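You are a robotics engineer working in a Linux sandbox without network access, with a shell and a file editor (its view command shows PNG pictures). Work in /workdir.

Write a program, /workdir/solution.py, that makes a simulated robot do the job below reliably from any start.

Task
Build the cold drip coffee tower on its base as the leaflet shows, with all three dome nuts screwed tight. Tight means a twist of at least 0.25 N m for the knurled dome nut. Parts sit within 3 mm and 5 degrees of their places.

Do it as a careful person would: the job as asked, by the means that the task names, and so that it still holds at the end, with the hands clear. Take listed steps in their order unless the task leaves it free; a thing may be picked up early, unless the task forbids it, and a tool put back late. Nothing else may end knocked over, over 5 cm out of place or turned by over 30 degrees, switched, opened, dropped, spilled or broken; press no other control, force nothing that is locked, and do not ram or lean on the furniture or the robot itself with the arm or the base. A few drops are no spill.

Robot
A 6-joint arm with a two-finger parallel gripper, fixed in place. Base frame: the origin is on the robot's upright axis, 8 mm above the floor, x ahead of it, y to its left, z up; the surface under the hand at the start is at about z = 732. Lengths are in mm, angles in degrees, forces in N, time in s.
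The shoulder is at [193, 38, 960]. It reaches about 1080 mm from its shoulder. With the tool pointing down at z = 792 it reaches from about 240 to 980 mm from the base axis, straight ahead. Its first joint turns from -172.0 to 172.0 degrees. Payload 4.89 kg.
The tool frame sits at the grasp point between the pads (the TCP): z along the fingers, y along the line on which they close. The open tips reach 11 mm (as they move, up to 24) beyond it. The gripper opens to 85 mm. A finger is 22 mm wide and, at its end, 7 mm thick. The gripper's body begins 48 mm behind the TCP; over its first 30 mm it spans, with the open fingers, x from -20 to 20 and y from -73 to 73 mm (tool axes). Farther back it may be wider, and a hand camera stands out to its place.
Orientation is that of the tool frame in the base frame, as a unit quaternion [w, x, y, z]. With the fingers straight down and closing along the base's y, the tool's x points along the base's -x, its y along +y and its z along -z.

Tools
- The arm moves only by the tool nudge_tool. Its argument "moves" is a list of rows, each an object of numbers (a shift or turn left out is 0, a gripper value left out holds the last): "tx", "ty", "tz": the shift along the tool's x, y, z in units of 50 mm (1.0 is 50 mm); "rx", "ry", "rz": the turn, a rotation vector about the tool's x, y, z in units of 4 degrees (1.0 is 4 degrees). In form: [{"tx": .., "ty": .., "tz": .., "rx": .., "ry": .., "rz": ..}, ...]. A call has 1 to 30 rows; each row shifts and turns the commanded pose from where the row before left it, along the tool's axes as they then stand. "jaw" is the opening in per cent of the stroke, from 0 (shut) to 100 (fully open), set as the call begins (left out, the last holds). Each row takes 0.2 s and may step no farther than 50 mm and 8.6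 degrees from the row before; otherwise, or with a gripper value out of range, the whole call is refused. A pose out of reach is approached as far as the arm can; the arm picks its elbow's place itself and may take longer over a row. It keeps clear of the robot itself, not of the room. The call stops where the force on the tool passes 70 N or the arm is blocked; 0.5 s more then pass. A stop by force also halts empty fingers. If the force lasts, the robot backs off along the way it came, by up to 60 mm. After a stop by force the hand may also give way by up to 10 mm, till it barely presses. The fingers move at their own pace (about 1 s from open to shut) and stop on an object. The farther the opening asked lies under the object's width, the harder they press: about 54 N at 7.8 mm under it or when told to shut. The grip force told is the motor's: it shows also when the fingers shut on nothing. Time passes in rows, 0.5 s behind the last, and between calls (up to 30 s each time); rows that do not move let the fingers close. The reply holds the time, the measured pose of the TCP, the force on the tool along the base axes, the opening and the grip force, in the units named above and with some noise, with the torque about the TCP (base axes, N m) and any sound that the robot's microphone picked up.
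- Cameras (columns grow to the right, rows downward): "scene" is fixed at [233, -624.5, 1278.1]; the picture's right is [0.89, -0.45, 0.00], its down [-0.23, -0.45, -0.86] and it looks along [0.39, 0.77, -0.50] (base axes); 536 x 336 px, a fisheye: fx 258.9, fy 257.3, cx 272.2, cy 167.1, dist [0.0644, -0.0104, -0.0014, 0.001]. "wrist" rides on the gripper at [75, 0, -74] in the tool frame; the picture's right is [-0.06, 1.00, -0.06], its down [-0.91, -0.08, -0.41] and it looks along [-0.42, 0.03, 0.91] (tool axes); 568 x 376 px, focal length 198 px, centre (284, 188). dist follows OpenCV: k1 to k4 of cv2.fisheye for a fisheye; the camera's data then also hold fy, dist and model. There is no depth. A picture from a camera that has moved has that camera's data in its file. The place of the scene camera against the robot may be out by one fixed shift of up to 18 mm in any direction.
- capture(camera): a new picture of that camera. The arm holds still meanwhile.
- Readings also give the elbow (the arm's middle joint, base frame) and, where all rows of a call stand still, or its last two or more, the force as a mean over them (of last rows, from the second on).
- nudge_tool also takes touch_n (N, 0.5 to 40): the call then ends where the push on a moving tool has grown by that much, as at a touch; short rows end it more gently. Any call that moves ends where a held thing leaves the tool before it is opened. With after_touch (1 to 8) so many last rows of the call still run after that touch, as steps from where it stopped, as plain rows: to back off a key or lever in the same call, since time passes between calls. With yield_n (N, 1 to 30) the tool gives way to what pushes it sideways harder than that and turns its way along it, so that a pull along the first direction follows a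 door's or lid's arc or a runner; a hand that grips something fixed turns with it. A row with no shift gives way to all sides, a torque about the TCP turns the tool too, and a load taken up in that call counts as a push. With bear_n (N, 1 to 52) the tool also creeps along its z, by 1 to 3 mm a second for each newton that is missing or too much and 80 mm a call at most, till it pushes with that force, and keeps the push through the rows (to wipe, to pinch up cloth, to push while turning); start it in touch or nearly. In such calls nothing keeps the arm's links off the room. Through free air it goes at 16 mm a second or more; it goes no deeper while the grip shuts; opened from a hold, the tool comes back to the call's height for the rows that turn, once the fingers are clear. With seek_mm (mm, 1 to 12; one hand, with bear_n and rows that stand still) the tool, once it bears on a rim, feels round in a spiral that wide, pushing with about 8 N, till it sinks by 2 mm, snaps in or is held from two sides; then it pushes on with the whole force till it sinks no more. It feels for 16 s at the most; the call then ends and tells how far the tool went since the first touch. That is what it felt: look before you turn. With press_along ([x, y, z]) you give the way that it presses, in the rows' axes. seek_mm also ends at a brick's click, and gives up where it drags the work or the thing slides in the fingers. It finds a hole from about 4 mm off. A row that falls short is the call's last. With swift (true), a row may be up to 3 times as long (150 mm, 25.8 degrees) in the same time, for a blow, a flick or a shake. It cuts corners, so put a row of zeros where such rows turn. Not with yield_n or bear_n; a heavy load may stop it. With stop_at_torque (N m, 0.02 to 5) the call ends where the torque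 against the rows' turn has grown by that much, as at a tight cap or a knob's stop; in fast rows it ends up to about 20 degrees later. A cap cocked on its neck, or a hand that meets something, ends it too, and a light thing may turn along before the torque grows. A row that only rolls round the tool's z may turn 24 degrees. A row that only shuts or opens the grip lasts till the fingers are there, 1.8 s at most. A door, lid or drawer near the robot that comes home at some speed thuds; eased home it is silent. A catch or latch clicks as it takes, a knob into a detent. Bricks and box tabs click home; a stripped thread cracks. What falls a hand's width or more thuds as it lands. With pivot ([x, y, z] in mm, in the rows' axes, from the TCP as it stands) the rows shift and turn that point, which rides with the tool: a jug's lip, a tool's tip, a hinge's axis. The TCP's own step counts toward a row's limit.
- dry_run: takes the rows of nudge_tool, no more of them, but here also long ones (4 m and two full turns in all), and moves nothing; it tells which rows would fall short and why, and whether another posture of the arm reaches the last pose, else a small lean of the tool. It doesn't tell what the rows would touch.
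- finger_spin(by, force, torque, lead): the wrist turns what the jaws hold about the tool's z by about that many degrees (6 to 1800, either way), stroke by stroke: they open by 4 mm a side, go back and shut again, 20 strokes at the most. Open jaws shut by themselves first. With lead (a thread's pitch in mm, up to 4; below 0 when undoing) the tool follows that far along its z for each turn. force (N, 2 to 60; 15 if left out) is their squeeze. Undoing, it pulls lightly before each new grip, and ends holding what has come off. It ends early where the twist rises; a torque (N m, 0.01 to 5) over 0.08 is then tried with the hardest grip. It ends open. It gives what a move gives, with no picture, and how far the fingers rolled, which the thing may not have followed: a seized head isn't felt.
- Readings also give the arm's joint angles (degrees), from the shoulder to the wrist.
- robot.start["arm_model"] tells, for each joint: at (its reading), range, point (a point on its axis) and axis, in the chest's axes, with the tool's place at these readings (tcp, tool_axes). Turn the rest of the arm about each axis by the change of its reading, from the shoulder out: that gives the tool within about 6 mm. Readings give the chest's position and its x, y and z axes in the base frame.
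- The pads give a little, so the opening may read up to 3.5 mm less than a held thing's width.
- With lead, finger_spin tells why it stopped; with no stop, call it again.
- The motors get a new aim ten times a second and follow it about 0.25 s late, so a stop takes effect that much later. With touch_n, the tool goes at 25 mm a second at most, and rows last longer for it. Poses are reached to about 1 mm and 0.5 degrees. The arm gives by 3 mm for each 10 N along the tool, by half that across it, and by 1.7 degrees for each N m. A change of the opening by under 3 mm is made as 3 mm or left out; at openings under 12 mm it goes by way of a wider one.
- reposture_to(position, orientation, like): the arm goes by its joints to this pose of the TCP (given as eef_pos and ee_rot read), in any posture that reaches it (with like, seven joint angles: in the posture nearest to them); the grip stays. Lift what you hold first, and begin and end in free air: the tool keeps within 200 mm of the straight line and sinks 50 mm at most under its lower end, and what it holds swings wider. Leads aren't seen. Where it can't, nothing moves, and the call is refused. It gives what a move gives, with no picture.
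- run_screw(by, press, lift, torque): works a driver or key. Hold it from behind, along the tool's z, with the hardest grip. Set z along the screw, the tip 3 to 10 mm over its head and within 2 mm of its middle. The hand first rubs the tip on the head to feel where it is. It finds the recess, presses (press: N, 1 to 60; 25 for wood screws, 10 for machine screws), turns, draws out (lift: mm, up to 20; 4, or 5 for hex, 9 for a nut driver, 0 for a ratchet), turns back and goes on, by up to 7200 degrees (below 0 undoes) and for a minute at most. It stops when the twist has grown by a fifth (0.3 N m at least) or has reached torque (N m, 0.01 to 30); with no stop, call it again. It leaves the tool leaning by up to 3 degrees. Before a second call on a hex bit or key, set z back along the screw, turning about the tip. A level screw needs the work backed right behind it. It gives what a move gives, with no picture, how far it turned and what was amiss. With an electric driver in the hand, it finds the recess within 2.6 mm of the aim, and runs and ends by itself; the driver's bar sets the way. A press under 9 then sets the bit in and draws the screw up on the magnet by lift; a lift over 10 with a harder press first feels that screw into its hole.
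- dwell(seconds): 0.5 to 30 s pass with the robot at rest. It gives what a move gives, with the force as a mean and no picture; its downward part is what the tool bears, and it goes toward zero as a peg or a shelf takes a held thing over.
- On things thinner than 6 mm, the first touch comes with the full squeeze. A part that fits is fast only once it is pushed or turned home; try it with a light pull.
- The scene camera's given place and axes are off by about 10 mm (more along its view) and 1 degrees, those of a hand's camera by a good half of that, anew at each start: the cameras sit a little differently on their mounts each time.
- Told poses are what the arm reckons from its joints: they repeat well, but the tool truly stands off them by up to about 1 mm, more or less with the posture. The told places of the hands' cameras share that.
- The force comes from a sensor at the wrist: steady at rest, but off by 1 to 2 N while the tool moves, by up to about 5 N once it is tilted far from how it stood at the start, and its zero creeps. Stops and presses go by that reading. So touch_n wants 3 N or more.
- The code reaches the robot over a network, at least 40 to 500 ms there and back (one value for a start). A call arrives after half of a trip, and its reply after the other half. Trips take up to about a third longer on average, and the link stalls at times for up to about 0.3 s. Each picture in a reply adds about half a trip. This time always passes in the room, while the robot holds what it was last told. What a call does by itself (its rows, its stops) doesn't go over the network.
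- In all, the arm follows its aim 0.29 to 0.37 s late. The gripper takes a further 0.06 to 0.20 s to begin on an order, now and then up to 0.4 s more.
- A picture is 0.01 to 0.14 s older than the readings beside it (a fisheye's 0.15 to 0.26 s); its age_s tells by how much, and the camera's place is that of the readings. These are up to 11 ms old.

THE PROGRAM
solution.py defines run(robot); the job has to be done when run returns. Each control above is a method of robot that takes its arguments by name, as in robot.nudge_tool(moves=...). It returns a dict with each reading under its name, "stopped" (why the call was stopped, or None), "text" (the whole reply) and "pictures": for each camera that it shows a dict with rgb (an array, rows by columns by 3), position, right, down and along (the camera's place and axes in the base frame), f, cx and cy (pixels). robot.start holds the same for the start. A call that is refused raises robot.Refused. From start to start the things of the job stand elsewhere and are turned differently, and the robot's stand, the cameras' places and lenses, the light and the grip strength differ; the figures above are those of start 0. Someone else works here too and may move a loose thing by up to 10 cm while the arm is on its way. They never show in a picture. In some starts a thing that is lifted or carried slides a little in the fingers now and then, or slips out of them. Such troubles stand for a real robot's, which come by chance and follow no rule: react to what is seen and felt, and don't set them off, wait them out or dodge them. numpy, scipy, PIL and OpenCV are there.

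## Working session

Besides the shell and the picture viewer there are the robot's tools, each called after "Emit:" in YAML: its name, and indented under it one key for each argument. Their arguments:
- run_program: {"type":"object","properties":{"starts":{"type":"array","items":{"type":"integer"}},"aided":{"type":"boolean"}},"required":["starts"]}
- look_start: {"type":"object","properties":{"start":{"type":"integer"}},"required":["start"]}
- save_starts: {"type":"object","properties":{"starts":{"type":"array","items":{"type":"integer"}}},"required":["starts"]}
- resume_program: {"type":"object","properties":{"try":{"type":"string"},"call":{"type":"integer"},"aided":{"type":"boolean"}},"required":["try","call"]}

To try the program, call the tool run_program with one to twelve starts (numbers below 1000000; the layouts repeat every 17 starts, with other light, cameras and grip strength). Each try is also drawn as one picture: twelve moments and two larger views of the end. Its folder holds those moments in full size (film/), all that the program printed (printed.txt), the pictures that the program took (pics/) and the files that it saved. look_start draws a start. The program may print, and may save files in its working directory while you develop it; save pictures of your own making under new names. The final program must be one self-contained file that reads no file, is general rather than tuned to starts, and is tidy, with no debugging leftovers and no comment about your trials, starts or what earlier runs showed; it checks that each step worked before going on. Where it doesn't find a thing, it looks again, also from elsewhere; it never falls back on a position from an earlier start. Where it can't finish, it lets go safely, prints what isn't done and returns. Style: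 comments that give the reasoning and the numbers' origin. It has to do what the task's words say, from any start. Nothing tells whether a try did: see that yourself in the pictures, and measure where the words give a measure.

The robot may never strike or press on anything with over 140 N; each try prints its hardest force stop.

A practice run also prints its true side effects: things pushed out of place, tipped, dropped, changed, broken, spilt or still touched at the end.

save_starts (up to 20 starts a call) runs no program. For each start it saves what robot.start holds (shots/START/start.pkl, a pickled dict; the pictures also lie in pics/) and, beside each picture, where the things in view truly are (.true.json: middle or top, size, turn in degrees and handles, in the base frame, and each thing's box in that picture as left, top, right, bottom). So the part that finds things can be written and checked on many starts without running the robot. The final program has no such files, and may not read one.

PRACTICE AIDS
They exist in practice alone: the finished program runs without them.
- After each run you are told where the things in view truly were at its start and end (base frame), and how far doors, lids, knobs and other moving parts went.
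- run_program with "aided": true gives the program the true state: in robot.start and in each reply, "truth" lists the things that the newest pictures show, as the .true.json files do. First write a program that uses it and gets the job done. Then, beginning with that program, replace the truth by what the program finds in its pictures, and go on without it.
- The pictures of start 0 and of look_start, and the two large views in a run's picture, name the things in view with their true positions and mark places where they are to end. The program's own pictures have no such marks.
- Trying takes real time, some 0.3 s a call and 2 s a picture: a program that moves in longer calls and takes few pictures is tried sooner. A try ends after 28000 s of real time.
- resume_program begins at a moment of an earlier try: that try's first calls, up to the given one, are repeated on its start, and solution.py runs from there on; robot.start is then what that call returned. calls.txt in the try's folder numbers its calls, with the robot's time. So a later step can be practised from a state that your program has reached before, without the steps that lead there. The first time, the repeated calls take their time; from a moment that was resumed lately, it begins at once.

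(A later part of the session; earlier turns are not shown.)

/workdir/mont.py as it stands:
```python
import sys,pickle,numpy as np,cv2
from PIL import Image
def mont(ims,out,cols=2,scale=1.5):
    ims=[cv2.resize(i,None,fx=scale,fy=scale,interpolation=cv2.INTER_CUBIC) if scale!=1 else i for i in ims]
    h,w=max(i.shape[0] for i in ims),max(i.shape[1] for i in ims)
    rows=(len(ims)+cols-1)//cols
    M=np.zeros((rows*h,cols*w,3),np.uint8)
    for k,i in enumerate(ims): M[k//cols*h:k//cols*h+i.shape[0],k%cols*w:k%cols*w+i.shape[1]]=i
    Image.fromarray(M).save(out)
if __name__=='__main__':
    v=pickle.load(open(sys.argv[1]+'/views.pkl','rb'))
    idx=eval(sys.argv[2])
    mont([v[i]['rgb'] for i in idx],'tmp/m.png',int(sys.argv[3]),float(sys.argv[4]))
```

```bash
cd /workdir && cat src/c_arm.py src/z_dev.py
```

```text
# --------------------------------------------------------------------------
# The arm
# --------------------------------------------------------------------------

class Setback(Exception):
    """A step did not work out; the job looks again and tries anew."""


def hand(heading, tilt=0.0):
    """Tool axes with the camera looking towards heading and the fingers leaning that way."""
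    return turn(heading * UP) @ turn([0, -tilt, 0]) @ np.diag([-1.0, 1, -1])


def heading_of(tool):
    return bearing_of(np.cross(tool[:, 1], UP) - tool[:, 0])


def gap(points, radii, posts):
    """Least distance from balls to upright posts (x, y, radius, top), told up to 40 mm."""
    reach = np.max(radii) + 40
    low, high = points.min(0) - reach, points.max(0) + reach
    posts = posts[(posts[:, :2] + posts[:, 2:3] > low[:2]).all(1)
                  & (posts[:, :2] - posts[:, 2:3] < high[:2]).all(1) & (posts[:, 3] > low[2])]
    least = 40.0
    for x, y, radius, top in posts:
        out = np.sqrt((points[:, 0] - x) ** 2 + (points[:, 1] - y) ** 2) - radius
        over = points[:, 2] - top
        distance = np.where((out > 0) & (over > 0), np.sqrt(out ** 2 + over ** 2),
                            np.maximum(out, over))
        least = min(least, (distance - radii).min())
    return least


class Arm:
    """Moves the tool between poses (TCP, axes) in the base frame and keeps its readings."""

    STROKE = 85.1
    LINK_RADIUS = 50  # the forearm and the wrist's housings measure 40, but have corners

    def __init__(self, robot):
        self.robot, self.mount = robot, Mount()
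        self.read(robot.start)
        self.aim = self.pose
        model = robot.start["arm_model"]
        points, axes = np.array(model["point"]), np.array(model["axis"])
        self.shoulder = points[0] + robot.start["chest position"]
        self.sideways = (points[6] - points[0]) @ axes[1]
        self.upper, self.fore = (np.linalg.norm(np.cross(points[b] - points[a], axes[1]))
                                 for a, b in ((1, 3), (3, 4)))
        self.wrist = abs((points[6] - points[5]) @ axes[5])
        self.hand = (model["tcp"] - points[5]) @ axes[6]
        self.roll_limit = model["range"][6][1]

    def read(self, reply):
        w, x, y, z = reply["ee_rot"]
        self.tcp, self.tool = np.array(reply["eef_pos"]), Rotation.from_quat([x, y, z, w]).as_matrix()
        self.opening, self.reply = reply["opening"], reply
        return reply

    @property
    def pose(self):
        return self.tcp, self.tool

    def bearing(self, place):
        return bearing_of(place - self.shoulder)

    def joints(self, tcp, tool):
        """The bearing of the arm's plane, and the wrist's three corners from the hand back."""
        last = tcp - self.hand * tool[:, 2]
        plane = self.bearing(last) - np.degrees(
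            np.arcsin(min(1, self.sideways / apart(last, self.shoulder))))
        left = level(plane + 90)
        middle = last - self.wrist * unit(np.cross(tool[:, 2], left))
        return plane, last, middle, middle - self.sideways * left

    def spare(self, tcp, tool):
        """How much farther the elbow could stretch at a pose."""
        return self.upper + self.fore - np.linalg.norm(self.joints(tcp, tool)[3] - self.shoulder)

    def roll(self, tcp, tool):
        """The hand's heading against the arm's plane."""
        return wrap(heading_of(tool) - self.joints(tcp, tool)[0])

    def reaches(self, tcp, tool, spare=6):
        _, last, middle, _ = self.joints(tcp, tool)
        last_joint = bearing_of((middle - last) @ tool)
        return self.spare(tcp, tool) >= spare and abs(last_joint) < self.roll_limit - 10

    def drawn_in(self, tcp, tool, spare=6):
        """The pose, taken towards the robot as far as is needed to reach it."""
        inward = -level(self.bearing(tcp))
        for _ in range(20):
            short = spare - self.spare(tcp, tool)
            if short <= 0:
                break
            tcp = tcp + inward * (short + 0.1)
        return tcp, tool

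    def links(self, tcp, tool):
        """Points along the wrist and the forearm, which ends 67 mm past the wrist's first axis."""
        plane, last, middle, first = self.joints(tcp, tool)
        span = min(np.linalg.norm(first - self.shoulder), self.upper + self.fore)
        out, left = unit(first - self.shoulder), level(plane + 90)
        along = (span ** 2 + self.upper ** 2 - self.fore ** 2) / (2 * span)
        elbow = (self.shoulder + along * out
                 + np.sqrt(max(self.upper ** 2 - along ** 2, 0)) * np.cross(out, left))
        pieces = [(elbow, first + 30 * unit(first - elbow), 20), (first - 20 * left, middle, 9),
                  (middle, last, 6), (last - 20 * tool[:, 2], last + 50 * tool[:, 2], 5)]
        return np.vstack([np.linspace(a, b, n) for a, b, n in pieces])

    def between(self, start, end, shares):
        """Poses on the direct way, which bends round the robot. The hand turns the way round
        that its last joint allows."""
        (p0, r0), (p1, r1) = start, end
        h0, sweep = heading_of(r0), wrap(self.bearing(p1) - self.bearing(p0)) * UP
        p0, p1 = p0 - self.shoulder, turn(-sweep) @ (p1 - self.shoulder)
        swing = (self.roll(*end) - self.roll(*start)
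                 + wrap(self.joints(*end)[0] - self.joints(*start)[0]))
        lean0, lean1 = turn(-h0 * UP) @ r0, turn(-(h0 + swing) * UP) @ r1
        change = turn_vector(lean0.T @ lean1)
        return [(self.shoulder + turn(s * sweep) @ (p0 + s * (p1 - p0)),
                 turn((h0 + s * swing) * UP) @ lean0 @ turn(s * change)) for s in shares]

    def line(self, start, end, step=36.0):
        """One pose for each row of a direct move, with short rows to start and to stop."""
        poses = self.between(start, end, np.linspace(0, 1, 5))
        angle = sum(np.linalg.norm(turn_vector(a[1].T @ b[1])) for a, b in zip(poses, poses[1:]))
        need = max(np.linalg.norm(end[0] - start[0]) / step, angle / 7.5)
        paces = [0.35] + [1] * int(np.ceil(max(need - 0.7, 0))) + [0.35]
        return self.between(start, end, np.cumsum(paces) / sum(paces))

    def follow(self, poses, opening=None, loaded=False, **options):
        """Sets the jaws, runs through poses, a row each, and rests; returns why it stopped, if so."""
        poses = [self.aim] * (1 if opening is None else 2) + list(poses)
        poses.append(poses[-1])
        if opening is not None:
            options["jaw"] = float(np.clip(100 * opening / self.STROKE, 0, 100))
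        for first in range(0, len(poses) - 1, 30):
            batch, rows = poses[first:first + 31], []
            for (tcp, tool), (next_tcp, next_tool) in zip(batch, batch[1:]):
                step = np.r_[(next_tcp - tcp) @ tool / 50, turn_vector(tool.T @ next_tool) / 4]
                rows.append(dict(zip(("tx", "ty", "tz", "rx", "ry", "rz"), step.round(6).tolist())))
            reply = self.read(self.robot.nudge_tool(moves=rows, **options))
            if reply["stopped"] or not loaded and np.linalg.norm(self.tcp - batch[-1][0]) > 15:
                self.aim = self.pose
                return reply["stopped"] or "the arm fell short"
        # Rows count from the commanded pose, which is not told. The joints stick by half a
        # millimetre either way, so it is taken to lie between what was asked and what is read,
        # unless a load bends the arm.
        self.aim = self.between(poses[-1], self.pose, [0 if loaded else 0.5])[0]
        return None

    def go(self, pose, step=30.0, **options):
        return self.follow(self.line(self.aim, pose, step), **options)

    def settle(self, tcp, tool):
        """Repeats a move till it ends within the 1 mm and 0.5 degrees by which moves scatter."""
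        for _ in range(4):
            if (np.linalg.norm(tcp - self.tcp) < 0.7
                    and np.linalg.norm(turn_vector(tool.T @ self.tool)) < 0.4):
                break
            self.go((tcp, tool))

    def feel(self, pose, step, force=5.0):
        """Goes straight to a pose in rows of that length; tells what stopped it, if anything."""
        count = 1 + int(np.linalg.norm(pose[0] - self.tcp) / step)
        return self.follow(self.between(self.aim, pose, np.arange(1, count + 1) / count), touch_n=force)

    def jaws(self, opening):
        self.follow([], opening)

    @property
    def side(self):
        """The hand's heading, counted from the bearing at which it stands."""
        return wrap(heading_of(self.aim[1]) - self.bearing(self.tcp))

    def twirl(self, tcp, side, pace, **options):
        """Rolls the upright hand to that side, by pace a row, while it goes to tcp."""
        count = int(np.ceil(abs(side - self.side) / pace)) or 1
        places = np.linspace(self.aim[0], tcp, count + 1)[1:]
        headings = self.bearing(self.tcp) + np.linspace(self.side, side, count + 1)[1:]
        return self.follow(zip(places, map(hand, headings)), swift=pace > 8, **options)

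    def look(self):
        picture = self.robot.capture(camera="wrist")["pictures"]["wrist"]
        return View(picture, self.mount, self.tcp, self.tool, self.opening)


# ======================= development wrapper =======================
import pickle, time, traceback, base64, zlib
np.set_printoptions(suppress=True, linewidth=220, precision=2)
_SH = {s.name: s for s in LEAFLET_ORDER + [BASE]}
_TN = {FLASK: 'drip flask', SHELF: 'tower shelf', CYLINDER: 'coffee cylinder', FILTER: 'ceramic filter', SPREADER: 'drip spreader',
       PILLAR: 'tower pillar', NUT: 'knurled dome nut', VESSEL: 'water vessel', LID: 'tower lid', BASE: 'tower base'}
class _D: calls = 0; pics = []; lines = []; job = None; truth = None; clock = 0; marks = {}; depth = 0
def _log(*a):
    _D.lines.append('[c%d p%d t%.0f] ' % (_D.calls, len(_D.pics) - 1, _D.clock) + ' '.join(str(x) for x in a))
def _pack(x):
    if isinstance(x, Body): return ('BODY', x.shape.name, x.place.tolist(), x.axes.tolist(), float(x.scale))
    if isinstance(x, np.ndarray): return ('ARR', x.tolist(), x.shape)
    if isinstance(x, (list, tuple)): return type(x)(_pack(y) for y in x)
    if isinstance(x, np.generic): return x.item()
    return x if isinstance(x, (int, float, str, bool, type(None))) else None
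def _unpack(x):
    if isinstance(x, tuple) and x and isinstance(x[0], str):
        if x[0] == 'BODY': return Body(_SH[x[1]], *x[2:])
        if x[0] == 'ARR': return np.array(x[1]).reshape(x[2])
    if isinstance(x, (list, tuple)): return type(x)(_unpack(y) for y in x)
    return x
def _state():
    j = _D.job
    d = {k: _pack(v) for k, v in vars(j).items() if k != 'arm'}
    d['mount'] = _pack(j.arm.mount.error)
    return d
def _true(b):
    best = None
    for o in _D.truth or []:
        if o['name'] == _TN[b.shape] and 'centre' in o:
            c = np.r_[o['centre'][:2], o['foot_top_z'][0]]
            if b.shape is SHELF: c = c - 16.5 * b.scale * level(o['yaw'] + 90.)
            if best is None or np.linalg.norm(c - b.place) < np.linalg.norm(best[0] - b.place): best = (c, o)
    return '' if best is None else ' err%s tilt%s' % ((b.place - best[0]).round(1), best[1].get('tilt'))
def _show(x):
    if isinstance(x, Body): return '%s@%s lean%.1f%s%s' % (x.shape.name, x.place.round(2), x.lean, '' if x.shape.round else ' yaw%.2f' % bearing_of(x.axes[:, 0]), _true(x))
    if isinstance(x, Grip): return 'grip(h%.0f t%.0f w%.1f)' % (heading_of(x.tool), x.tilt, x.width)
    if isinstance(x, View): return 'view'
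    if isinstance(x, np.ndarray) and x.shape == (3, 3): return 'R(h%.0f t%.0f)' % (heading_of(x), np.degrees(np.arccos(np.clip(-x[2, 2], -1, 1))))
    if isinstance(x, (list, tuple)): return '(' + ', '.join(_show(y) for y in x) + ')' if len(x) < 5 else '(%d)' % len(x)
    if isinstance(x, (float, np.floating)): return '%.2f' % x
    return str(x)
class _Robot:
    def __init__(s, r): s.r = r; s.start = r.start; s.Refused = r.Refused
    def __getattr__(s, name):
        f = getattr(s.r, name)
        def call(**kw):
            _D.calls += 1
            r = f(**kw)
            _D.clock = r.get('clock', _D.clock)
            if name == 'capture':
                a = _D.job.arm; p = dict(r['pictures'][kw['camera']]); _D.truth = r.get('truth')
                p.update(rgb=None, tcp=a.tcp.copy(), R=a.tool.copy(), opening=a.opening, truth=r.get('truth'), call=_D.calls, state=_state())
                _D.pics.append(p)
            else:
                o = {k: (len(v) if k == 'moves' else np.round(np.asarray(v, float), 2)) for k, v in kw.items()}
                _log('    .', name, ' '.join('%s=%s' % kv for kv in o.items()), '->', r.get('eef_pos'), 'F', r.get('force'), 'T', r.get('wrist_torque'), 'o', r.get('opening'), r.get('gripper_force'), (r.get('stopped') or '')[:110],
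                     {k: v for k, v in r.items() if not k.startswith('stopped') and k not in ('stopped', 'text', 'clock', 'eef_pos', 'ee_rot', 'force', 'wrist_torque', 'opening', 'gripper_force', 'joint angles', 'elbow', 'chest position', 'chest axes', 'pictures', 'truth', 'mean force', "joints allow a turn about the tool's z of")} or '',
                     repr(r['text'][:600]) if name not in ('nudge_tool', 'dwell') or 'seek_mm' in kw else '')
            return r
        return call
def _trace(name, after=None, args=True):
    if not hasattr(Job, name): return
    f = getattr(Job, name)
    def g(self, *a, **k):
        if name in ('add_part', 'screw_down', 'tighten', 'put'):
            _D.marks[_D.calls] = _state(); _log('MARK', name, _D.calls, 'built', len(self.built))
        try:
            r = f(self, *a, **k)
        except Setback as e:
            _log('!!', name, 'Setback:', e); raise
        _log(name, _show(list(a)) if args else '', '=>', _show(r), after(self, a, r) if after else '')
        return r
    setattr(Job, name, g)
#TRACES
_init = Job.__init__
_RESUME = None
def _init2(self, robot):
    _init(self, robot); _D.job = self
    if _RESUME:
        d = pickle.loads(base64.b64decode(_RESUME))
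        self.arm.mount.error = _unpack(d.pop('mount')); self.arm.mount.known = True
        for k, v in d.items(): setattr(self, k, _unpack(v))
Job.__init__ = _init2
_run = run
#EXTRA
def run(robot):
    t = time.time(); c = time.process_time()
    try:
        _run(_Robot(robot))
    except Exception:
        print(traceback.format_exc()[-200:]); _log(traceback.format_exc())
    open('log.txt', 'w').write('\n'.join(_D.lines) + '\n')
    for p in _D.pics: p['rgb'] = None
    pickle.dump(_D.pics, open('meta.pkl', 'wb')); pickle.dump(_D.marks, open('marks.pkl', 'wb'))
    print('built', len(_D.job.built), 'calls', _D.calls, 'pics', len(_D.pics), 'clock %.0f cpu %.0f MB %d' % (_D.clock, time.process_time() - c, __import__('resource').getrusage(0).ru_maxrss // 1024))
```

```bash
cd /workdir && cat src/a_shapes.py src/b_vision.py
```

```text
"""Builds the cold drip coffee tower in the order of its leaflet.

Everything is found with the wrist camera, whose mount is first calibrated from
the pictures themselves. The kit's parts are turned shapes of known proportions,
so their rims and outlines are fitted to the edges in the pictures: on the bench,
in the fingers and on the tower. Lengths are in mm, angles in degrees.
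"""
import functools
import itertools

import cv2
import numpy as np
from scipy.optimize import least_squares
from scipy.spatial.transform import Rotation

UP = np.array([0.0, 0.0, 1.0])


def unit(v):
    return v / (np.linalg.norm(v, axis=-1, keepdims=True) + 1e-12)


def turn(vector):
    """Rotation matrix of a rotation vector."""
    return Rotation.from_rotvec(vector, degrees=True).as_matrix()


def turn_vector(matrix):
    return Rotation.from_matrix(matrix).as_rotvec(degrees=True)


def level(bearing):
    """Level unit vector(s) at a bearing from the x axis."""
    a = np.radians(bearing)
    return np.stack([np.cos(a), np.sin(a), 0 * a], -1)


def bearing_of(v):
    return np.degrees(np.arctan2(v[1], v[0]))


def wrap(angle, period=360):
    return (angle + period / 2) % period - period / 2


def apart(a, b):
    """Distance as seen from above."""
    return float(np.hypot(a[0] - b[0], a[1] - b[1]))


# --------------------------------------------------------------------------
# The kit. Sizes are triangulated from close pictures and hold for a base plate
# 160 mm across; the whole kit is scaled by what the plate measures.
# --------------------------------------------------------------------------

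ROD_CIRCLE = 66.0
ROD_TOP = 203.5
SPOKES = level(np.array([0.0, 120.0, 240.0]))


def hidden(points, eye, tubes):
    """Which points lie behind upright tubes (x, y, inner r, outer r, z0, z1)."""
    way = unit(eye - points)
    start = (points + 0.7 * way)[:, None]
    x, y, inner, outer, z0, z1 = tubes.T
    rise = np.where(np.abs(way[:, 2:]) < 1e-6, 1e-6, way[:, 2:])
    ta, tb = (z0 + 0.2 - start[..., 2]) / rise, (z1 - 0.2 - start[..., 2]) / rise
    t0, t1 = np.maximum(np.minimum(ta, tb), 0), np.maximum(ta, tb)
    t1 = np.minimum(t1, np.linalg.norm(eye - points, axis=1)[:, None])
    dx, dy = start[..., 0] - x, start[..., 1] - y
    wx, wy = way[:, :1], way[:, 1:2]
    nearest = np.clip(-(dx * wx + dy * wy) / (wx ** 2 + wy ** 2 + 1e-12), t0, t1)
    r0, r1, least = (np.hypot(dx + t * wx, dy + t * wy) for t in (t0, t1, nearest))
    return ((t1 > t0) & (least < outer - 0.2) & (np.maximum(r0, r1) > inner + 0.2)).any(1)


class Shape:
    """A part about its own upright axis, with z = 0 at its foot.

    hub describes what lies round that axis, spoke what lies round each of the
    three rod places. Each has rims (r, z); walls (r, z0, z1) and balls (r, z)
    whose outline shows; and tubes (inner r, outer r, z0, z1), opaque or of glass.
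    """

    def __init__(self, name, height, radius, hub, spoke=None, arm_edges=()):
        self.name, self.height, self.radius = name, height, radius
        self.round = spoke is None
        groups = [(np.zeros(3), hub)]
        if spoke:
            groups += [(ROD_CIRCLE * s, spoke) for s in SPOKES]

        def gather(key, width):
            rows = [(*at[:2], *row) for at, group in groups for row in group.get(key, ())]
            return np.array(rows, float).reshape(-1, width + 2)

        self.rims, self.walls = gather("rims", 2), gather("walls", 3)
        self.balls, self.tubes = gather("balls", 2), gather("tubes", 4)
        self.bulk = np.vstack([self.tubes, gather("glass", 4)])
        points, tangents = [], []
        for x, y, r, z in self.rims:
            out = level(np.linspace(0, 360, int(np.clip(2.5 * r, 16, 72)), endpoint=False))
            points.append([x, y, z] + r * out)
            tangents.append(np.cross(UP, out))
        for along, (start, end, side, z) in itertools.product(SPOKES, arm_edges):
            run = np.linspace(start, end, 7)[:, None] * along
            points.append(run + side * np.cross(UP, along) + z * UP)
            tangents.append(np.tile(along, (7, 1)))
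        self.points, self.tangents = np.vstack(points), np.vstack(tangents)

    def outline(self, eye):
        """Points and tangents of the edges that such an eye sees."""
        points, tangents = [self.points], [self.tangents]
        for x, y, r, z0, z1 in self.walls:
            distance = apart(eye, (x, y))
            if distance > 1.3 * r:
                heights = np.arange(z0 + 1.5, z1, 3.0)[:, None] * UP
                for side in np.degrees(np.arccos(r / distance)) * np.array([-1, 1]):
                    out = level(bearing_of(eye - [x, y, 0]) + side)
                    points.append([x, y, 0] + r * out + heights)
                    tangents.append(np.tile(UP, (len(heights), 1)))
        for x, y, r, z in self.balls:
            sight = unit(eye - [x, y, z])
            out = turn(np.arange(0, 360, 10.0)[:, None] * sight) @ unit(np.cross(sight, UP))
            points.append([x, y, z] + r * out)
            tangents.append(np.cross(sight, out))
        points, tangents = np.vstack(points), np.vstack(tangents)
        seen = ~hidden(points, eye, self.tubes)
        return points[seen], tangents[seen]


BASE = Shape(
    "base", ROD_TOP, 80,
    dict(rims=[(80, 0), (80, 10.5), (29, 20), (33, 20)],
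         tubes=[(0, 80, 0, 12), (29, 33, 12, 20)]),
    dict(rims=[(8.9, 105), (2.7, ROD_TOP)], walls=[(9, 12, 105), (4, 105, 202)],
         tubes=[(0, 9, 12, 105), (0, 4, 105, ROD_TOP)]))
FLASK = Shape(
    "flask", 66, 28,
    dict(rims=[(28, 3), (25, 3), (28, 40), (25, 40), (18.5, 54), (15.5, 54), (18.5, 66),
               (15.5, 66)],
         walls=[(28, 0, 40), (18.5, 54, 66)], glass=[(25, 28, 0, 46), (15.5, 18.5, 46, 66)]))
SHELF = Shape(
    "shelf", 12, 78,
    dict(rims=[(22.6, 11.2), (22.6, 1), (36, 12), (36, 0)], tubes=[(22.6, 36, 0, 12)]),
    dict(rims=[(4.9, 11), (12, 12), (12, 0)], walls=[(12, 0, 12)], tubes=[(5.7, 12, 0, 12)]),
    arm_edges=[(38, 55, -8, 12), (38, 55, 8, 12)])
CYLINDER = Shape(
    "coffee cylinder", 56, 27,
    dict(rims=[(22, 3), (27, 33), (27, 38), (21.9, 38), (22, 56), (19, 56)],
         walls=[(22, 0, 33), (22, 38, 56)], tubes=[(22, 27, 33, 38)], glass=[(19, 22, 0, 56)]))
FILTER = Shape(
    "ceramic filter", 74, 18,
    dict(rims=[(18, 0), (18, 6), (2, 74)], walls=[(18, 0, 6), (3.5, 6, 71)],
         tubes=[(0, 18, 0, 6), (0, 3.5, 6, 74)]))
SPREADER = Shape(
    "drip spreader", 18, 23.5,
    dict(rims=[(15, 0), (18.4, 0), (4.2, 6), (23.4, 6), (23.4, 18), (20.4, 18), (20.4, 9), (4.2, 9)],
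         walls=[(23.4, 6, 18)],
         tubes=[(15, 18.4, 0, 6), (4.2, 23.4, 6, 9), (20.4, 23.4, 9, 18)]))
PILLAR = Shape(
    "pillar", 60, 11,
    dict(rims=[(11, 0), (11, 60), (4.8, 59), (4.8, 1)], walls=[(11, 0, 60)],
         tubes=[(5.7, 11, 0, 60), (0, 10, 2, 58)]))
NUT = Shape(
    "dome nut", 22.5, 12.3,
    dict(rims=[(4.2, 0), (12.3, 0), (12.1, 15), (10, 15)], walls=[(12.2, 0, 15)],
         balls=[(10.4, 12.1)], tubes=[(0, 12.3, 0, 15), (0, 7.5, 15, 19), (0, 1, 19, 22.5)]))
VESSEL = Shape(
    "water vessel", 75, 29,
    dict(rims=[(22, 0), (29, 12), (29, 17), (26, 17), (29, 75), (26, 75)],
         walls=[(22, 0, 12), (29, 12, 75)],
         tubes=[(0, 22, 0, 12), (0, 29, 12, 17)], glass=[(26, 29, 17, 75)]))
LID = Shape(
    "lid", 28, 30,
    dict(rims=[(25.4, 0), (30, 6), (30, 9), (28.2, 11.3), (7.7, 11.3), (9, 26), (7, 28)],
         walls=[(8.4, 15, 22)], tubes=[(0, 25.4, 0, 6), (0, 30, 6, 9), (0, 28, 9, 11.3),
                                       (0, 7.7, 11.3, 28)]))

LEAFLET_ORDER = [FLASK, SHELF, CYLINDER, FILTER, SPREADER, PILLAR, PILLAR, PILLAR, SHELF,
                 NUT, NUT, NUT, VESSEL, LID]


class Body:
    """A shape at a place (its foot), with its axes and scale."""

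    def __init__(self, shape, place, axes, scale):
        self.shape, self.scale = shape, scale
        self.place, self.axes = np.array(place, float), np.array(axes, float)

    def outward(self, points):
        return self.place + self.scale * np.asarray(points, float) @ self.axes.T

    def inward(self, points):
        return (points - self.place) @ self.axes / self.scale

    @property
    def middle(self):
        return self.outward(UP * self.shape.height / 2)

    @property
    def top(self):
        return self.posts()[:, 3].max()

    @property
    def lean(self):
        return np.degrees(np.arccos(np.clip(self.axes[2, 2], -1, 1)))

    def moved(self, shift=(0, 0, 0), by=(0, 0, 0), grow=0.0, about=None):
        about, rotation = self.place if about is None else about, turn(by)
        return Body(self.shape, about + rotation @ (self.place - about) + shift,
                    rotation @ self.axes, self.scale + grow)

    def posts(self):
        """Upright cylinders (x, y, radius, top) that cover the body."""
        rows, slant = [], np.sin(np.radians(self.lean))
        for x, y, _, r, z0, z1 in self.shape.bulk:
            for z in np.linspace(z1, z0, (self.lean > 5) + 1 + int((z1 - z0) * slant / 8)):
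                at = self.outward([x, y, z])
                rows.append((at[0], at[1], r * self.scale, at[2] + r * self.scale * slant))
        return np.array(rows)


def resting(shape, place, scale, lean=0, bearing=0):
    """A body on the bench with its middle over place, its top leaning towards a bearing."""
    axes = turn(bearing * UP) @ turn([0, lean, 0])
    lowest = (shape.bulk[:, 4:] * axes[2, 2] + shape.bulk[:, 3:4] * axes[2, 0]).min()
    foot = -axes[:, 2] * [1, 1, 0] * shape.height / 2 - lowest * UP
    return Body(shape, place + scale * foot, axes, scale)


# --------------------------------------------------------------------------
# The hand's outline. The fingers are four-bar links, 57 mm long from a pivot
# 12.7 mm off the middle and 80 mm behind the TCP, which gives the data sheet's
# tips: 11 mm beyond the TCP when open, 24 mm when shut.
# --------------------------------------------------------------------------

CAMERA = np.array([75.0, 0.0, -74.0])


def tip_reach(opening):
    return 11 + 0.96 * (np.sqrt(57.15 ** 2 - (opening / 2 - 5.1) ** 2) - 43.2)


def hand_bars(opening):
    """The hand as bars in the tool frame: (end, end, half thickness, half width in x)."""
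    tip, half = tip_reach(opening), opening / 2
    joint = (half + 7.6, tip - 47.5)
    elbow = (joint[0] + 17.5, joint[1] - 7)
    crank = (np.interp(opening, [0, 21, 51, 85], [58, 61, 64, 64]), -67 - 0.27 * opening)
    sides = [((half + 3.5, tip), (half + 3.5, tip - 38), 3.5, 11),
             ((half + 9, tip - 6), (half + 9, tip - 44), 4.5, 8),
             ((joint[0], joint[1] + 6), (12.7, -85), 6, 19.5),
             (joint, (elbow[0] + 4, elbow[1]), 6, 13.5),
             (elbow, (crank[0], crank[1] - 6), 6, 13.5),
             ((12, -50), (12, -110), 14, 20), ((32, -70), (32, -110), 12, 20)]
    return [(np.array([0, side * a[0], a[1]]), np.array([0, side * b[0], b[1]]), thick, wide)
            for side in (-1, 1) for a, b, thick, wide in sides]


def bar_points(a, b, thick, wide, spacing):
    """Points on a bar's faces."""
    across = unit(np.cross(b - a, [1.0, 0, 0]))
    spans = (np.linalg.norm(b - a), 2 * thick, 2 * wide)
    grid = np.stack(np.meshgrid(*[np.linspace(-1, 1, 2 + int(s / spacing)) for s in spans]), -1)
    grid = grid[np.abs(grid).max(-1) == 1]
    return (a + b) / 2 + grid @ np.array([(b - a) / 2, thick * across, [wide, 0, 0]])


@functools.cache
def hand_points(opening):
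    """The whole hand, with the camera on +x, the box on -x and the wrist behind."""
    blocks = [((88, 0, -88), (88, 0, -125), 18, 22), ((52, 0, -108), (52, 0, -135), 10, 15),
              ((-46, 0, -88), (-46, 0, -128), 18, 11)]
    bars = hand_bars(opening) + [(np.array(a, float), np.array(b, float), t, w)
                                 for a, b, t, w in blocks]
    wrist = [39 * level(np.arange(0, 360, 10.0)) - z * UP for z in range(108, 200, 15)]
    return np.vstack([bar_points(*bar, 6) for bar in bars] + wrist)


# --------------------------------------------------------------------------
# Pictures
# --------------------------------------------------------------------------

class Mount:
    """How the wrist camera truly sits: a shift and a turn in its told axes."""

    def __init__(self):
        self.error = np.zeros(6)
        self.known = False


class View:
    """One wrist picture with the tool's pose and opening at that moment."""

    def __init__(self, picture, mount, tcp, tool, opening):
        self.rgb, self.f, self.mount = picture["rgb"], picture["f"], mount
        self.tcp, self.tool, self.opening = tcp, tool, opening
        # cx, cy count from the picture's corner; pixel indices from its first pixel's middle.
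        self.centre = np.array([picture["cx"], picture["cy"]]) - 0.5
        axes = np.array([picture[k] for k in ("right", "down", "along")], float).T
        self.told_axes = Rotation.from_matrix(axes).as_matrix()
        self.told_eye = np.array(picture["position"], float)
        # Colour slopes relative to the local brightness, in units of the picture's own
        # grain, so that neither the light nor the camera's noise sets a threshold.
        smooth = cv2.GaussianBlur(self.rgb.astype(np.float32), (0, 0), 0.6)
        light = np.sqrt(cv2.GaussianBlur(smooth.mean(2), (0, 0), 4) + 15)[..., None]
        self.dx, self.dy = cv2.Scharr(smooth, -1, 1, 0) / light, cv2.Scharr(smooth, -1, 0, 1) / light
        grain = np.percentile(np.sqrt((self.dx ** 2 + self.dy ** 2).sum(2)), 50)
        self.dx /= grain
        self.dy /= grain
        self.apply_mount()

    def apply_mount(self):
        self.eye = self.told_eye + self.told_axes @ self.mount.error[:3]
        self.axes = self.told_axes @ turn(self.mount.error[3:])
        self.level = None
        covered = np.zeros(self.rgb.shape[:2], np.uint8)
        for bar in hand_bars(self.opening):
            corners = self.pixels(self.tcp + bar_points(*bar, 1e3) @ self.tool.T)
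            cv2.fillConvexPoly(covered, cv2.convexHull(corners.round().astype(np.int32)), 1)
        margin = 7 if self.mount.known else 31
        self.free = cv2.dilate(covered, np.ones((margin, margin), np.uint8)) == 0
        self.free[:3] = self.free[-3:] = self.free[:, :3] = self.free[:, -3:] = False

    def pixels(self, points):
        local = (points - self.eye) @ self.axes
        return self.centre + self.f * local[..., :2] / np.maximum(local[..., 2:], 5.0)

    def shows(self, pixels):
        """Whether pixels lie in the picture and off the fingers."""
        at = np.clip(pixels.round(), 0, np.array(self.free.shape[::-1]) - 1).astype(int)
        return self.free[at[..., 1], at[..., 0]]

    def slopes(self, pixels, normals):
        """Strength of the colour slope across and along lines, for rows of pixels."""
        at = pixels.astype(np.float32)
        dx, dy = (cv2.remap(d, at, None, cv2.INTER_LINEAR) for d in (self.dx, self.dy))
        nx, ny = normals[..., :1].astype(np.float32), normals[..., 1:].astype(np.float32)
        across, along = dx * nx + dy * ny, dx * ny - dy * nx
        return (np.sqrt(np.einsum("...i,...i", across, across)),
                np.sqrt(np.einsum("...i,...i", along, along)))

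    def level_edges(self):
        """Per pixel: the edge there, taken as level, by the cosine and sine of twice its
        bearing (times its worth), and whether the pixel shows the room at all."""
        if self.level is None:
            xx, yy, xy = ((a * b).sum(2) for a, b in
                          ((self.dx, self.dx), (self.dy, self.dy), (self.dx, self.dy)))
            angle, power = 0.5 * np.arctan2(2 * xy, xx - yy), np.hypot(2 * xy, xx - yy)
            v, u = np.indices(angle.shape)
            nx, ny = np.cos(angle), np.sin(angle)
            nz = -(nx * (u - self.centre[0]) + ny * (v - self.centre[1])) / self.f
            normal = np.dstack([nx, ny, nz]) @ self.axes.T
            twice = 2 * np.arctan2(normal[..., 1], normal[..., 0])
            worth = power / (power + 5) * self.free
            self.level = np.dstack([worth * np.cos(twice), worth * np.sin(twice),
                                    self.free]).astype(np.float32)
        return self.level

    def edges_of(self, body, others=()):
        """The body's visible edge points, and their normals in the picture."""
        points, tangents = body.shape.outline(body.inward(self.eye))
        points, tangents = body.outward(points), tangents @ body.axes.T
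        pixels = self.pixels(points)
        seen = self.shows(pixels)
        for other in others:
            seen &= ~hidden(other.inward(points), other.inward(self.eye), other.shape.bulk)
        run = unit(self.pixels(points + 0.1 * tangents) - pixels)
        return points[seen], (run[:, ::-1] * [1, -1])[seen], seen.mean()


def edge_worth(across, along):
    """0 to 1: how surely there is an edge in the expected direction. It saturates early,
    so that the faint rims of glass count nearly as much as those of dark wood."""
    clean = np.maximum(across - 1.5 * along, 0) ** 2
    return clean / (clean + 3.0)


def match(body, views, shifts=np.zeros((1, 3)), others=()):
    """Share of the body's edges that the views show, for each shift of the body."""
    total, count = np.zeros(len(shifts)), 0.0
    for view in views:
        points, normals, share = view.edges_of(body, others)
        if len(points) < 25:
            continue
        step = 1 + len(points) // max(60000 // len(shifts), 90)
        points, normals = points[::step], normals[::step]
        weight = share / np.sum((view.eye - body.middle) ** 2)
        worth = edge_worth(*view.slopes(view.pixels(points + shifts[:, None]), normals))
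        total += weight * worth.mean(1)
        count += weight
    return total / count if count else total


def slide(body, views, span, step, others=(), ways=np.eye(3)[:2]):
    """The body at its best match on a grid of shifts in a plane, and that match."""
    ticks = np.arange(-span, span + step / 2, step)
    shifts = np.stack(np.meshgrid(ticks, ticks), -1).reshape(-1, 2) @ ways
    scores = match(body, views, shifts, others)
    return body.moved(shifts[scores.argmax()]), scores.max()


def fit(body, views, doubt, others=(), frame=np.eye(3), about=None, widths=(2, 1.5, 1, 1)):
    """Draws the body's edges onto the nearest edges of the views.

    doubt holds how far off the body may be: three shifts and three turns (about
    a point, in the axes of frame) and the scale; a zero pins that freedom.
    widths are the search widths in pixels, round by round.
    """
    doubt = np.array(doubt, float)
    free = np.flatnonzero(doubt)
    change = np.zeros(7)

    def changed(x):
        return body.moved(frame @ x[:3], frame @ x[3:6], x[6], about)

    for width in widths:
        now = changed(change)
        nudged = [changed(change + 1e-3 * np.eye(7)[k]) for k in free]
        offsets = np.arange(-2 * width - 0.5, 2 * width + 0.6, 0.5)
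        rates, gaps, worths = [], [], []
        for view in views:
            points, normals, _ = view.edges_of(now, others)
            if len(points) < 10:
                continue
            pixels, rows = view.pixels(points), np.arange(len(points))
            across, along = view.slopes(pixels[:, None] + offsets[:, None] * normals[:, None],
                                        normals[:, None])
            across = cv2.GaussianBlur(across, (3, 1), 0)
            before, here, after = across[:, :-2], across[:, 1:-1], across[:, 2:]
            worth = edge_worth(here, along[:, 1:-1]) * ((here >= before) & (here > after))
            best = (worth * np.exp(-0.5 * (offsets[1:-1] / width) ** 2)).argmax(1)
            a, b, c = before[rows, best], here[rows, best], after[rows, best]
            gaps.append(offsets[1:-1][best] + 0.25 * (c - a) / np.maximum(2 * b - a - c, 1e-6))
            worths.append(worth[rows, best])
            local = now.inward(points)
            rates.append(np.stack([((view.pixels(n.outward(local)) - pixels) * normals).sum(1)
                                   for n in nudged], 1) / 1e-3)
        if not gaps:
            break
        rate, gap, worth = np.vstack(rates), np.concatenate(gaps), np.concatenate(worths)
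        step = np.zeros(len(free))
        for _ in range(6):
            weight = worth / (1 + ((gap - rate @ step) / (0.4 * width)) ** 2)
            step = np.linalg.solve(rate.T @ (rate * weight[:, None]) + np.diag(doubt[free] ** -2),
                                   rate.T @ (weight * gap) - change[free] / doubt[free] ** 2)
        change[free] += step
    return changed(change)


def feature_tracks(views):
    """Spots that show in three views or more: (view, track, direction in the camera)."""
    sift = cv2.SIFT_create(contrastThreshold=0.015, enable_precise_upscale=True)
    spots = []
    for view in views:
        keys, looks = sift.detectAndCompute(cv2.cvtColor(view.rgb, cv2.COLOR_RGB2GRAY),
                                            view.free.astype(np.uint8))
        small = [i for i, key in enumerate(keys) if key.size < 8]  # large blobs have no sharp place
        flat = (np.array([keys[i].pt for i in small]).reshape(-1, 2) - view.centre) / view.f
        spots.append((np.c_[flat, np.ones(len(flat))], looks[small] if small else None))
    parent = {}

    def root(spot):
        while parent.setdefault(spot, spot) != spot:
            spot = parent[spot]
        return spot

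    for i, j in itertools.combinations(range(len(views)), 2):
        if min(len(spots[i][0]), len(spots[j][0])) < 8:
            continue
        pairs = [a for a, b in cv2.BFMatcher().knnMatch(spots[i][1], spots[j][1], 2)
                 if a.distance < 0.7 * b.distance]
        for pair in pairs if len(pairs) >= 8 else ():
            a, b = spots[i][0][pair.queryIdx], spots[j][0][pair.trainIdx]
            normal = unit(np.cross(views[i].axes @ a, views[j].axes @ b))
            # Rays to one spot miss each other by no more than twice the mount's error.
            if abs(normal @ (views[j].eye - views[i].eye)) < (2 if views[i].mount.known else 22):
                parent[root((i, *a))] = root((j, *b))
    tracks = {}
    for spot in list(parent):
        tracks.setdefault(root(spot), []).append(spot)
    sound = [t for t in tracks.values() if 3 <= len(t) == len({spot[0] for spot in t})]
    rows = np.array([(k, *spot) for k, track in enumerate(sound) for spot in track]).reshape(-1, 5)
    return rows[:, 1].astype(int), rows[:, 0].astype(int), rows[:, 2:]


def room_spots(views, calibrate=False):
    """The well-seen spots in the room. To calibrate, the mount's error is adjusted till the
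    rays to each spot meet; that needs views with large turns and tilts between them."""
    mount = views[0].mount
    seen_in, track, direction = feature_tracks(views)
    if len(track) < 60:
        return np.zeros((0, 3))
    told_axes = np.array([v.told_axes for v in views])[seen_in]
    told_eyes = np.array([v.told_eye for v in views])[seen_in]

    def triangulate(error):
        axes, eyes = told_axes @ turn(error[3:]), told_eyes + told_axes @ error[:3]
        rays = unit(np.einsum("nij,nj->ni", axes, direction))
        weight = np.ones(len(rays))
        for _ in range(2):
            off_ray = (np.eye(3) - rays[:, :, None] * rays[:, None]) * weight[:, None, None]
            a, b = np.zeros((track.max() + 1, 3, 3)), np.zeros((track.max() + 1, 3, 1))
            np.add.at(a, track, off_ray)
            np.add.at(b, track, off_ray @ eyes[..., None])
            spots = np.linalg.solve(a + 1e-12 * np.eye(3), b)[track, :, 0]
            local = np.einsum("nji,nj->ni", axes, spots - eyes)
            weight = (300 / np.maximum(np.linalg.norm(local, axis=1), 50)) ** 2
        return spots, views[0].f * (local[:, :2] / np.maximum(local[:, 2:], 20) - direction[:, :2])

    good = np.ones(len(track), bool)
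    for limit in (3, 1.5, 1) if mount.known else (9, 3, 1.5):
        if calibrate:
            mount.error = least_squares(lambda e: triangulate(e)[1][good].ravel(), mount.error,
                                        loss="cauchy", f_scale=limit / 3, max_nfev=12).x
        spots, misses = triangulate(mount.error)
        worst = np.zeros(track.max() + 1)
        np.maximum.at(worst, track, np.linalg.norm(misses, axis=1))
        good = worst[track] < limit
        if good.sum() < 30:
            return np.zeros((0, 3))
    mount.known = True
    for view in views:
        view.apply_mount()
    return np.unique(spots[good & (np.bincount(track)[track] > 3)], axis=0)


class Chart:
    """A level grid over the bench, on which the edges of all views are laid together."""

    def __init__(self, views, centre, span, step):
        self.views, self.step = views, step
        self.corner = np.array(centre[:2]) - span
        self.size = int(2 * span / step) + 1
        self.fields = {}

    def laid(self, view, image, z, how=cv2.INTER_LINEAR):
        lens = np.array([[view.f, 0, view.centre[0]], [0, view.f, view.centre[1]], [0, 0, 1]])
        grid = np.c_[self.step * np.eye(3)[:, :2], np.r_[self.corner, z] - view.eye]
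        return cv2.warpPerspective(image, lens @ view.axes.T @ grid, (self.size, self.size),
                                   flags=how | cv2.WARP_INVERSE_MAP)

    def field(self, z):
        """Edges at one height, as the cosine and sine of twice their direction. Edges that
        truly lie at this height add up over the views; all others blur out."""
        if z not in self.fields:
            total = np.zeros((3, self.size, self.size), np.float32)
            ticks = np.arange(self.size, dtype=np.float32) * self.step
            for view in self.views:
                x, y, h = (np.r_[self.corner, z] - view.eye).astype(np.float32)
                nearness = h * h / ((ticks + x) ** 2 + (ticks[:, None] + y) ** 2 + h * h) ** 2
                total += self.laid(view, view.level_edges(), z).transpose(2, 0, 1) * nearness
            self.fields[z] = total[:2] / (total[2] + 0.1 * total[2].max())
        return self.fields[z]

    def rings(self, rims):
        """For each grid point, how well level circles (x, y, r, z) about it show."""
        score, length = 0, 0
        for z in np.unique(rims[:, 3]):
            here = rims[rims[:, 3] == z]
            half = int((np.hypot(here[:, 0], here[:, 1]) + here[:, 2]).max() / self.step) + 3
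            gy, gx = np.mgrid[-half:half + 1, -half:half + 1] * self.step
            kernel = 0
            for x, y, r, _ in here:
                out = gx - x + 1j * (gy - y)
                band = np.exp(-((np.abs(out) - r) / self.step) ** 2)
                kernel, length = kernel + band * np.exp(2j * np.angle(out)), length + band.sum()
            for part, plane in zip((kernel.real, kernel.imag), self.field(z)):
                score = score + cv2.filter2D(plane, -1, part.astype(np.float32),
                                             borderType=cv2.BORDER_CONSTANT)
        return score / length

    def contrast(self, views, z):
        """For each grid point, its log colour in most views against that of the bench round it."""
        layers = np.sort([self.laid(v, v.rgb * v.free[..., None], z, cv2.INTER_NEAREST) for v in views], 0)
        middle = (len(views) - 1 + (layers == 0).sum(0)) // 2  # of those that show the point
        photo = np.take_along_axis(layers, middle[None], 0)[0]
        bare = cv2.medianBlur(photo, 2 * int(70 / self.step) + 1)  # wider than any solid part
        contrast = np.log((photo + np.float32(8)) / (bare + np.float32(8))) * (photo > 0) * (bare > 0)
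        return self.blurred(contrast, 4)

    def blots(self, views, z):
        """That contrast as one number: under 0.1 for wood grain, about 0.5 for glass, else 1."""
        return np.minimum(np.linalg.norm(self.contrast(views, z), axis=2) / 0.3, 1)

    def haze(self, z):
        """About 0.5 where the wood looks greyer (by 0.13 or more, behind glass), but not much
        darker or lighter, over a patch some 55 mm wide."""
        red, green, blue = self.contrast(self.views, z).transpose(2, 0, 1)
        grey, solid = np.clip((blue - red) / 0.12, 0, 1), np.float32(abs(green) > 0.35)
        return self.blurred(grey, 12) - self.blurred(grey, 30) - 2 * self.blurred(solid, 20)

    def blurred(self, values, width):
        return cv2.GaussianBlur(values, (0, 0), width / self.step)

    def clear_of(self, bodies, margin):
        """Which grid points lie off these bodies."""
        clear = np.ones((self.size, self.size), np.uint8)
        for x, y, radius, _ in np.vstack([body.posts() for body in bodies]):
            cv2.circle(clear, self.index((x, y))[::-1], int((radius + margin) / self.step), 0, -1)
        return clear

    def index(self, spot):
        column, row = np.clip((spot[:2] - self.corner) / self.step, 0, self.size - 1)
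        return round(row), round(column)

    def peaks(self, score, count, spacing):
        window = np.ones((2 * int(spacing / self.step) + 1,) * 2, np.uint8)
        at = np.argwhere((score == cv2.dilate(score, window)) & (score > 0))
        at = at[np.argsort(-score[tuple(at.T)])[:count]]
        return self.corner + self.step * at[:, ::-1]
```

```bash
cd /workdir && grep -n "Setback\|MARK add_part" runs/031_start37/log.txt | cut -c1-160 | head -60; echo; grep -n "Setback\|MARK add_part" runs/031_start52/log.txt | cut -c1-160 | head -60; ls runs/031_start37; cat off.py
```

```text
40:[c42 p20 t88] MARK add_part 42 built 0
77:[c69 p29 t178] MARK add_part 69 built 1
115:[c96 p38 t241] MARK add_part 96 built 2
152:[c123 p47 t297] MARK add_part 123 built 3
186:[c148 p54 t349] MARK add_part 148 built 4
223:[c175 p63 t405] MARK add_part 175 built 5
234:[c182 p65 t424] !! take Setback: something is in the way of the pillar
235:[c182 p65 t424] !! add_part Setback: something is in the way of the pillar
268:[c217 p82 t497] MARK add_part 217 built 5
279:[c224 p84 t523] !! take Setback: something is in the way of the pillar
280:[c224 p84 t523] !! add_part Setback: something is in the way of the pillar
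313:[c259 p101 t600] MARK add_part 259 built 5
324:[c266 p103 t628] !! take Setback: something is in the way of the pillar
325:[c266 p103 t628] !! add_part Setback: something is in the way of the pillar
358:[c301 p120 t698] MARK add_part 301 built 5
369:[c308 p122 t724] !! take Setback: something is in the way of the pillar
370:[c308 p122 t724] !! add_part Setback: something is in the way of the pillar
403:[c343 p139 t804] MARK add_part 343 built 5
414:[c350 p141 t832] !! take Setback: something is in the way of the pillar
415:[c350 p141 t832] !! add_part Setback: something is in the way of the pillar
448:[c385 p158 t907] MARK add_part 385 built 5
459:[c392 p160 t936] !! take Setback: something is in the way of the pillar
460:[c392 p160 t936] !! add_part Setback: something is in the way of the pillar

40:[c42 p20 t90] MARK add_part 42 built 0
76:[c68 p29 t174] MARK add_part 68 built 1
115:[c96 p38 t237] MARK add_part 96 built 2
151:[c122 p47 t292] MARK add_part 122 built 3
228:[c178 p61 t394] !! put Setback: the ceramic filter does not go in
229:[c178 p61 t394] !! add_part Setback: the ceramic filter does not go in
275:[c222 p81 t491] MARK add_part 222 built 3
378:[c297 p105 t654] !! put Setback: the ceramic filter does not go in
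379:[c297 p105 t654] !! add_part Setback: the ceramic filter does not go in
426:[c342 p125 t760] MARK add_part 342 built 3
480:[c379 p138 t832] !! add_part Setback: the ceramic filter does not sit in its place
520:[c419 p157 t920] MARK add_part 419 built 3
526:[c424 p159 t934] !! locate Setback: the ceramic filter is not where it was seen
527:[c424 p159 t934] !! take Setback: the ceramic filter is not where it was seen
528:[c424 p159 t934] !! add_part Setback: the ceramic filter is not where it was seen
568:[c464 p178 t1031] MARK add_part 464 built 3
574:[c469 p180 t1044] !! locate Setback: the ceramic filter is not where it was seen
575:[c469 p180 t1044] !! take Setback: the ceramic filter is not where it was seen
576:[c469 p180 t1044] !! add_part Setback: the ceramic filter is not where it was seen
616:[c509 p199 t1135] MARK add_part 509 built 3
622:[c514 p201 t1148] !! locate Setback: the ceramic filter is not where it was seen
623:[c514 p201 t1148] !! take Setback: the ceramic filter is not where it was seen
624:[c514 p201 t1148] !! add_part Setback: the ceramic filter is not where it was seen
calls.txt
film
film.png
log.txt
marks.pkl
meta.pkl
pics
printed.txt
solution.py
import pickle,glob,time,sys,os
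import numpy as np
np.set_printoptions(suppress=True,linewidth=200,precision=2)
open('/workdir/tmp/core.py','w').write(''.join(open(f).read() for f in sorted(glob.glob('/workdir/src/[a-y]_*.py'))));exec(compile(open('/workdir/tmp/core.py').read(),'/workdir/tmp/core.py','exec'))
from mont import mont
NAMES={'drip flask':FLASK,'tower shelf':SHELF,'coffee cylinder':CYLINDER,'ceramic filter':FILTER,'drip spreader':SPREADER,'tower pillar':PILLAR,'knurled dome nut':NUT,'water vessel':VESSEL,'tower lid':LID,'tower base':BASE}
def loadviews(d,error=None):
    v=pickle.load(open(d+'/views.pkl','rb'));m=Mount()
    if error is not None: m.error=error;m.known=True
    return [View(p,m,p['tcp'],p['R'],p['opening']) for p in v if 'fy' not in p],v
def draw(view,bodies,K=3,crop=None,others=()):
    im=cv2.resize(view.rgb,None,fx=K,fy=K,interpolation=cv2.INTER_CUBIC)
    for b in bodies:
        for u in view.pixels(view.edges_of(b,others)[0]): cv2.circle(im,tuple(((u+.5)*K).astype(int)),0 if K<3 else 1,(0,255,0),-1)
    c,_=cv2.findContours(cv2.resize(view.free.astype(np.uint8),None,fx=K,fy=K,interpolation=0),cv2.RETR_LIST,cv2.CHAIN_APPROX_NONE);cv2.drawContours(im,c,-1,(255,0,0))
    if crop:
        u=np.clip((view.pixels(bodies[0].middle)*K).astype(int),crop*K,np.array(im.shape[1::-1])-crop*K);im=im[u[1]-crop*K:u[1]+crop*K,u[0]-crop*K:u[0]+crop*K]
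    return im
from PIL import Image
_SH={s.name:s for s in LEAFLET_ORDER+[BASE]}
def unpack(x):
    if isinstance(x, tuple) and x and isinstance(x[0], str):
        if x[0] == 'BODY': return Body(_SH[x[1]], *x[2:])
        if x[0] == 'ARR': return np.array(x[1]).reshape(x[2])
    if isinstance(x, (list, tuple)): return type(x)(unpack(y) for y in x)
    return x
class Fake:
    start=pickle.load(open('/workdir/shots/0/start.pkl','rb'))
class Run:
    def __init__(s,name):
        s.d=sorted(glob.glob('/workdir/runs/'+name+'*'),key=len)[0];s.meta=pickle.load(open(s.d+'/meta.pkl','rb'))
        s.mount=Mount();s.mount.error=unpack(s.meta[-1]['state']['mount']);s.mount.known=True
    def view(s,i):
        p=dict(s.meta[i]);p['rgb']=np.array(Image.open(sorted(glob.glob(s.d+'/pics/*_wrist.png'),key=lambda f:(len(f),f))[-len(s.meta):][i]).convert('RGB'))
        return View(p,s.mount,p['tcp'],p['R'],p['opening'])
    def job(s,i):
        j=Job(Fake());j.arm.mount=s.mount;p=s.meta[i]
        for k,v in p['state'].items():
            if k!='mount': setattr(j,k,unpack(v))
        j.arm.tcp,j.arm.tool,j.arm.opening=p['tcp'],p['R'],p['opening']
        return j
    def truth(s,i,name=''):
        return [o for o in s.meta[i]['truth'] or [] if name in o['name']]
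```

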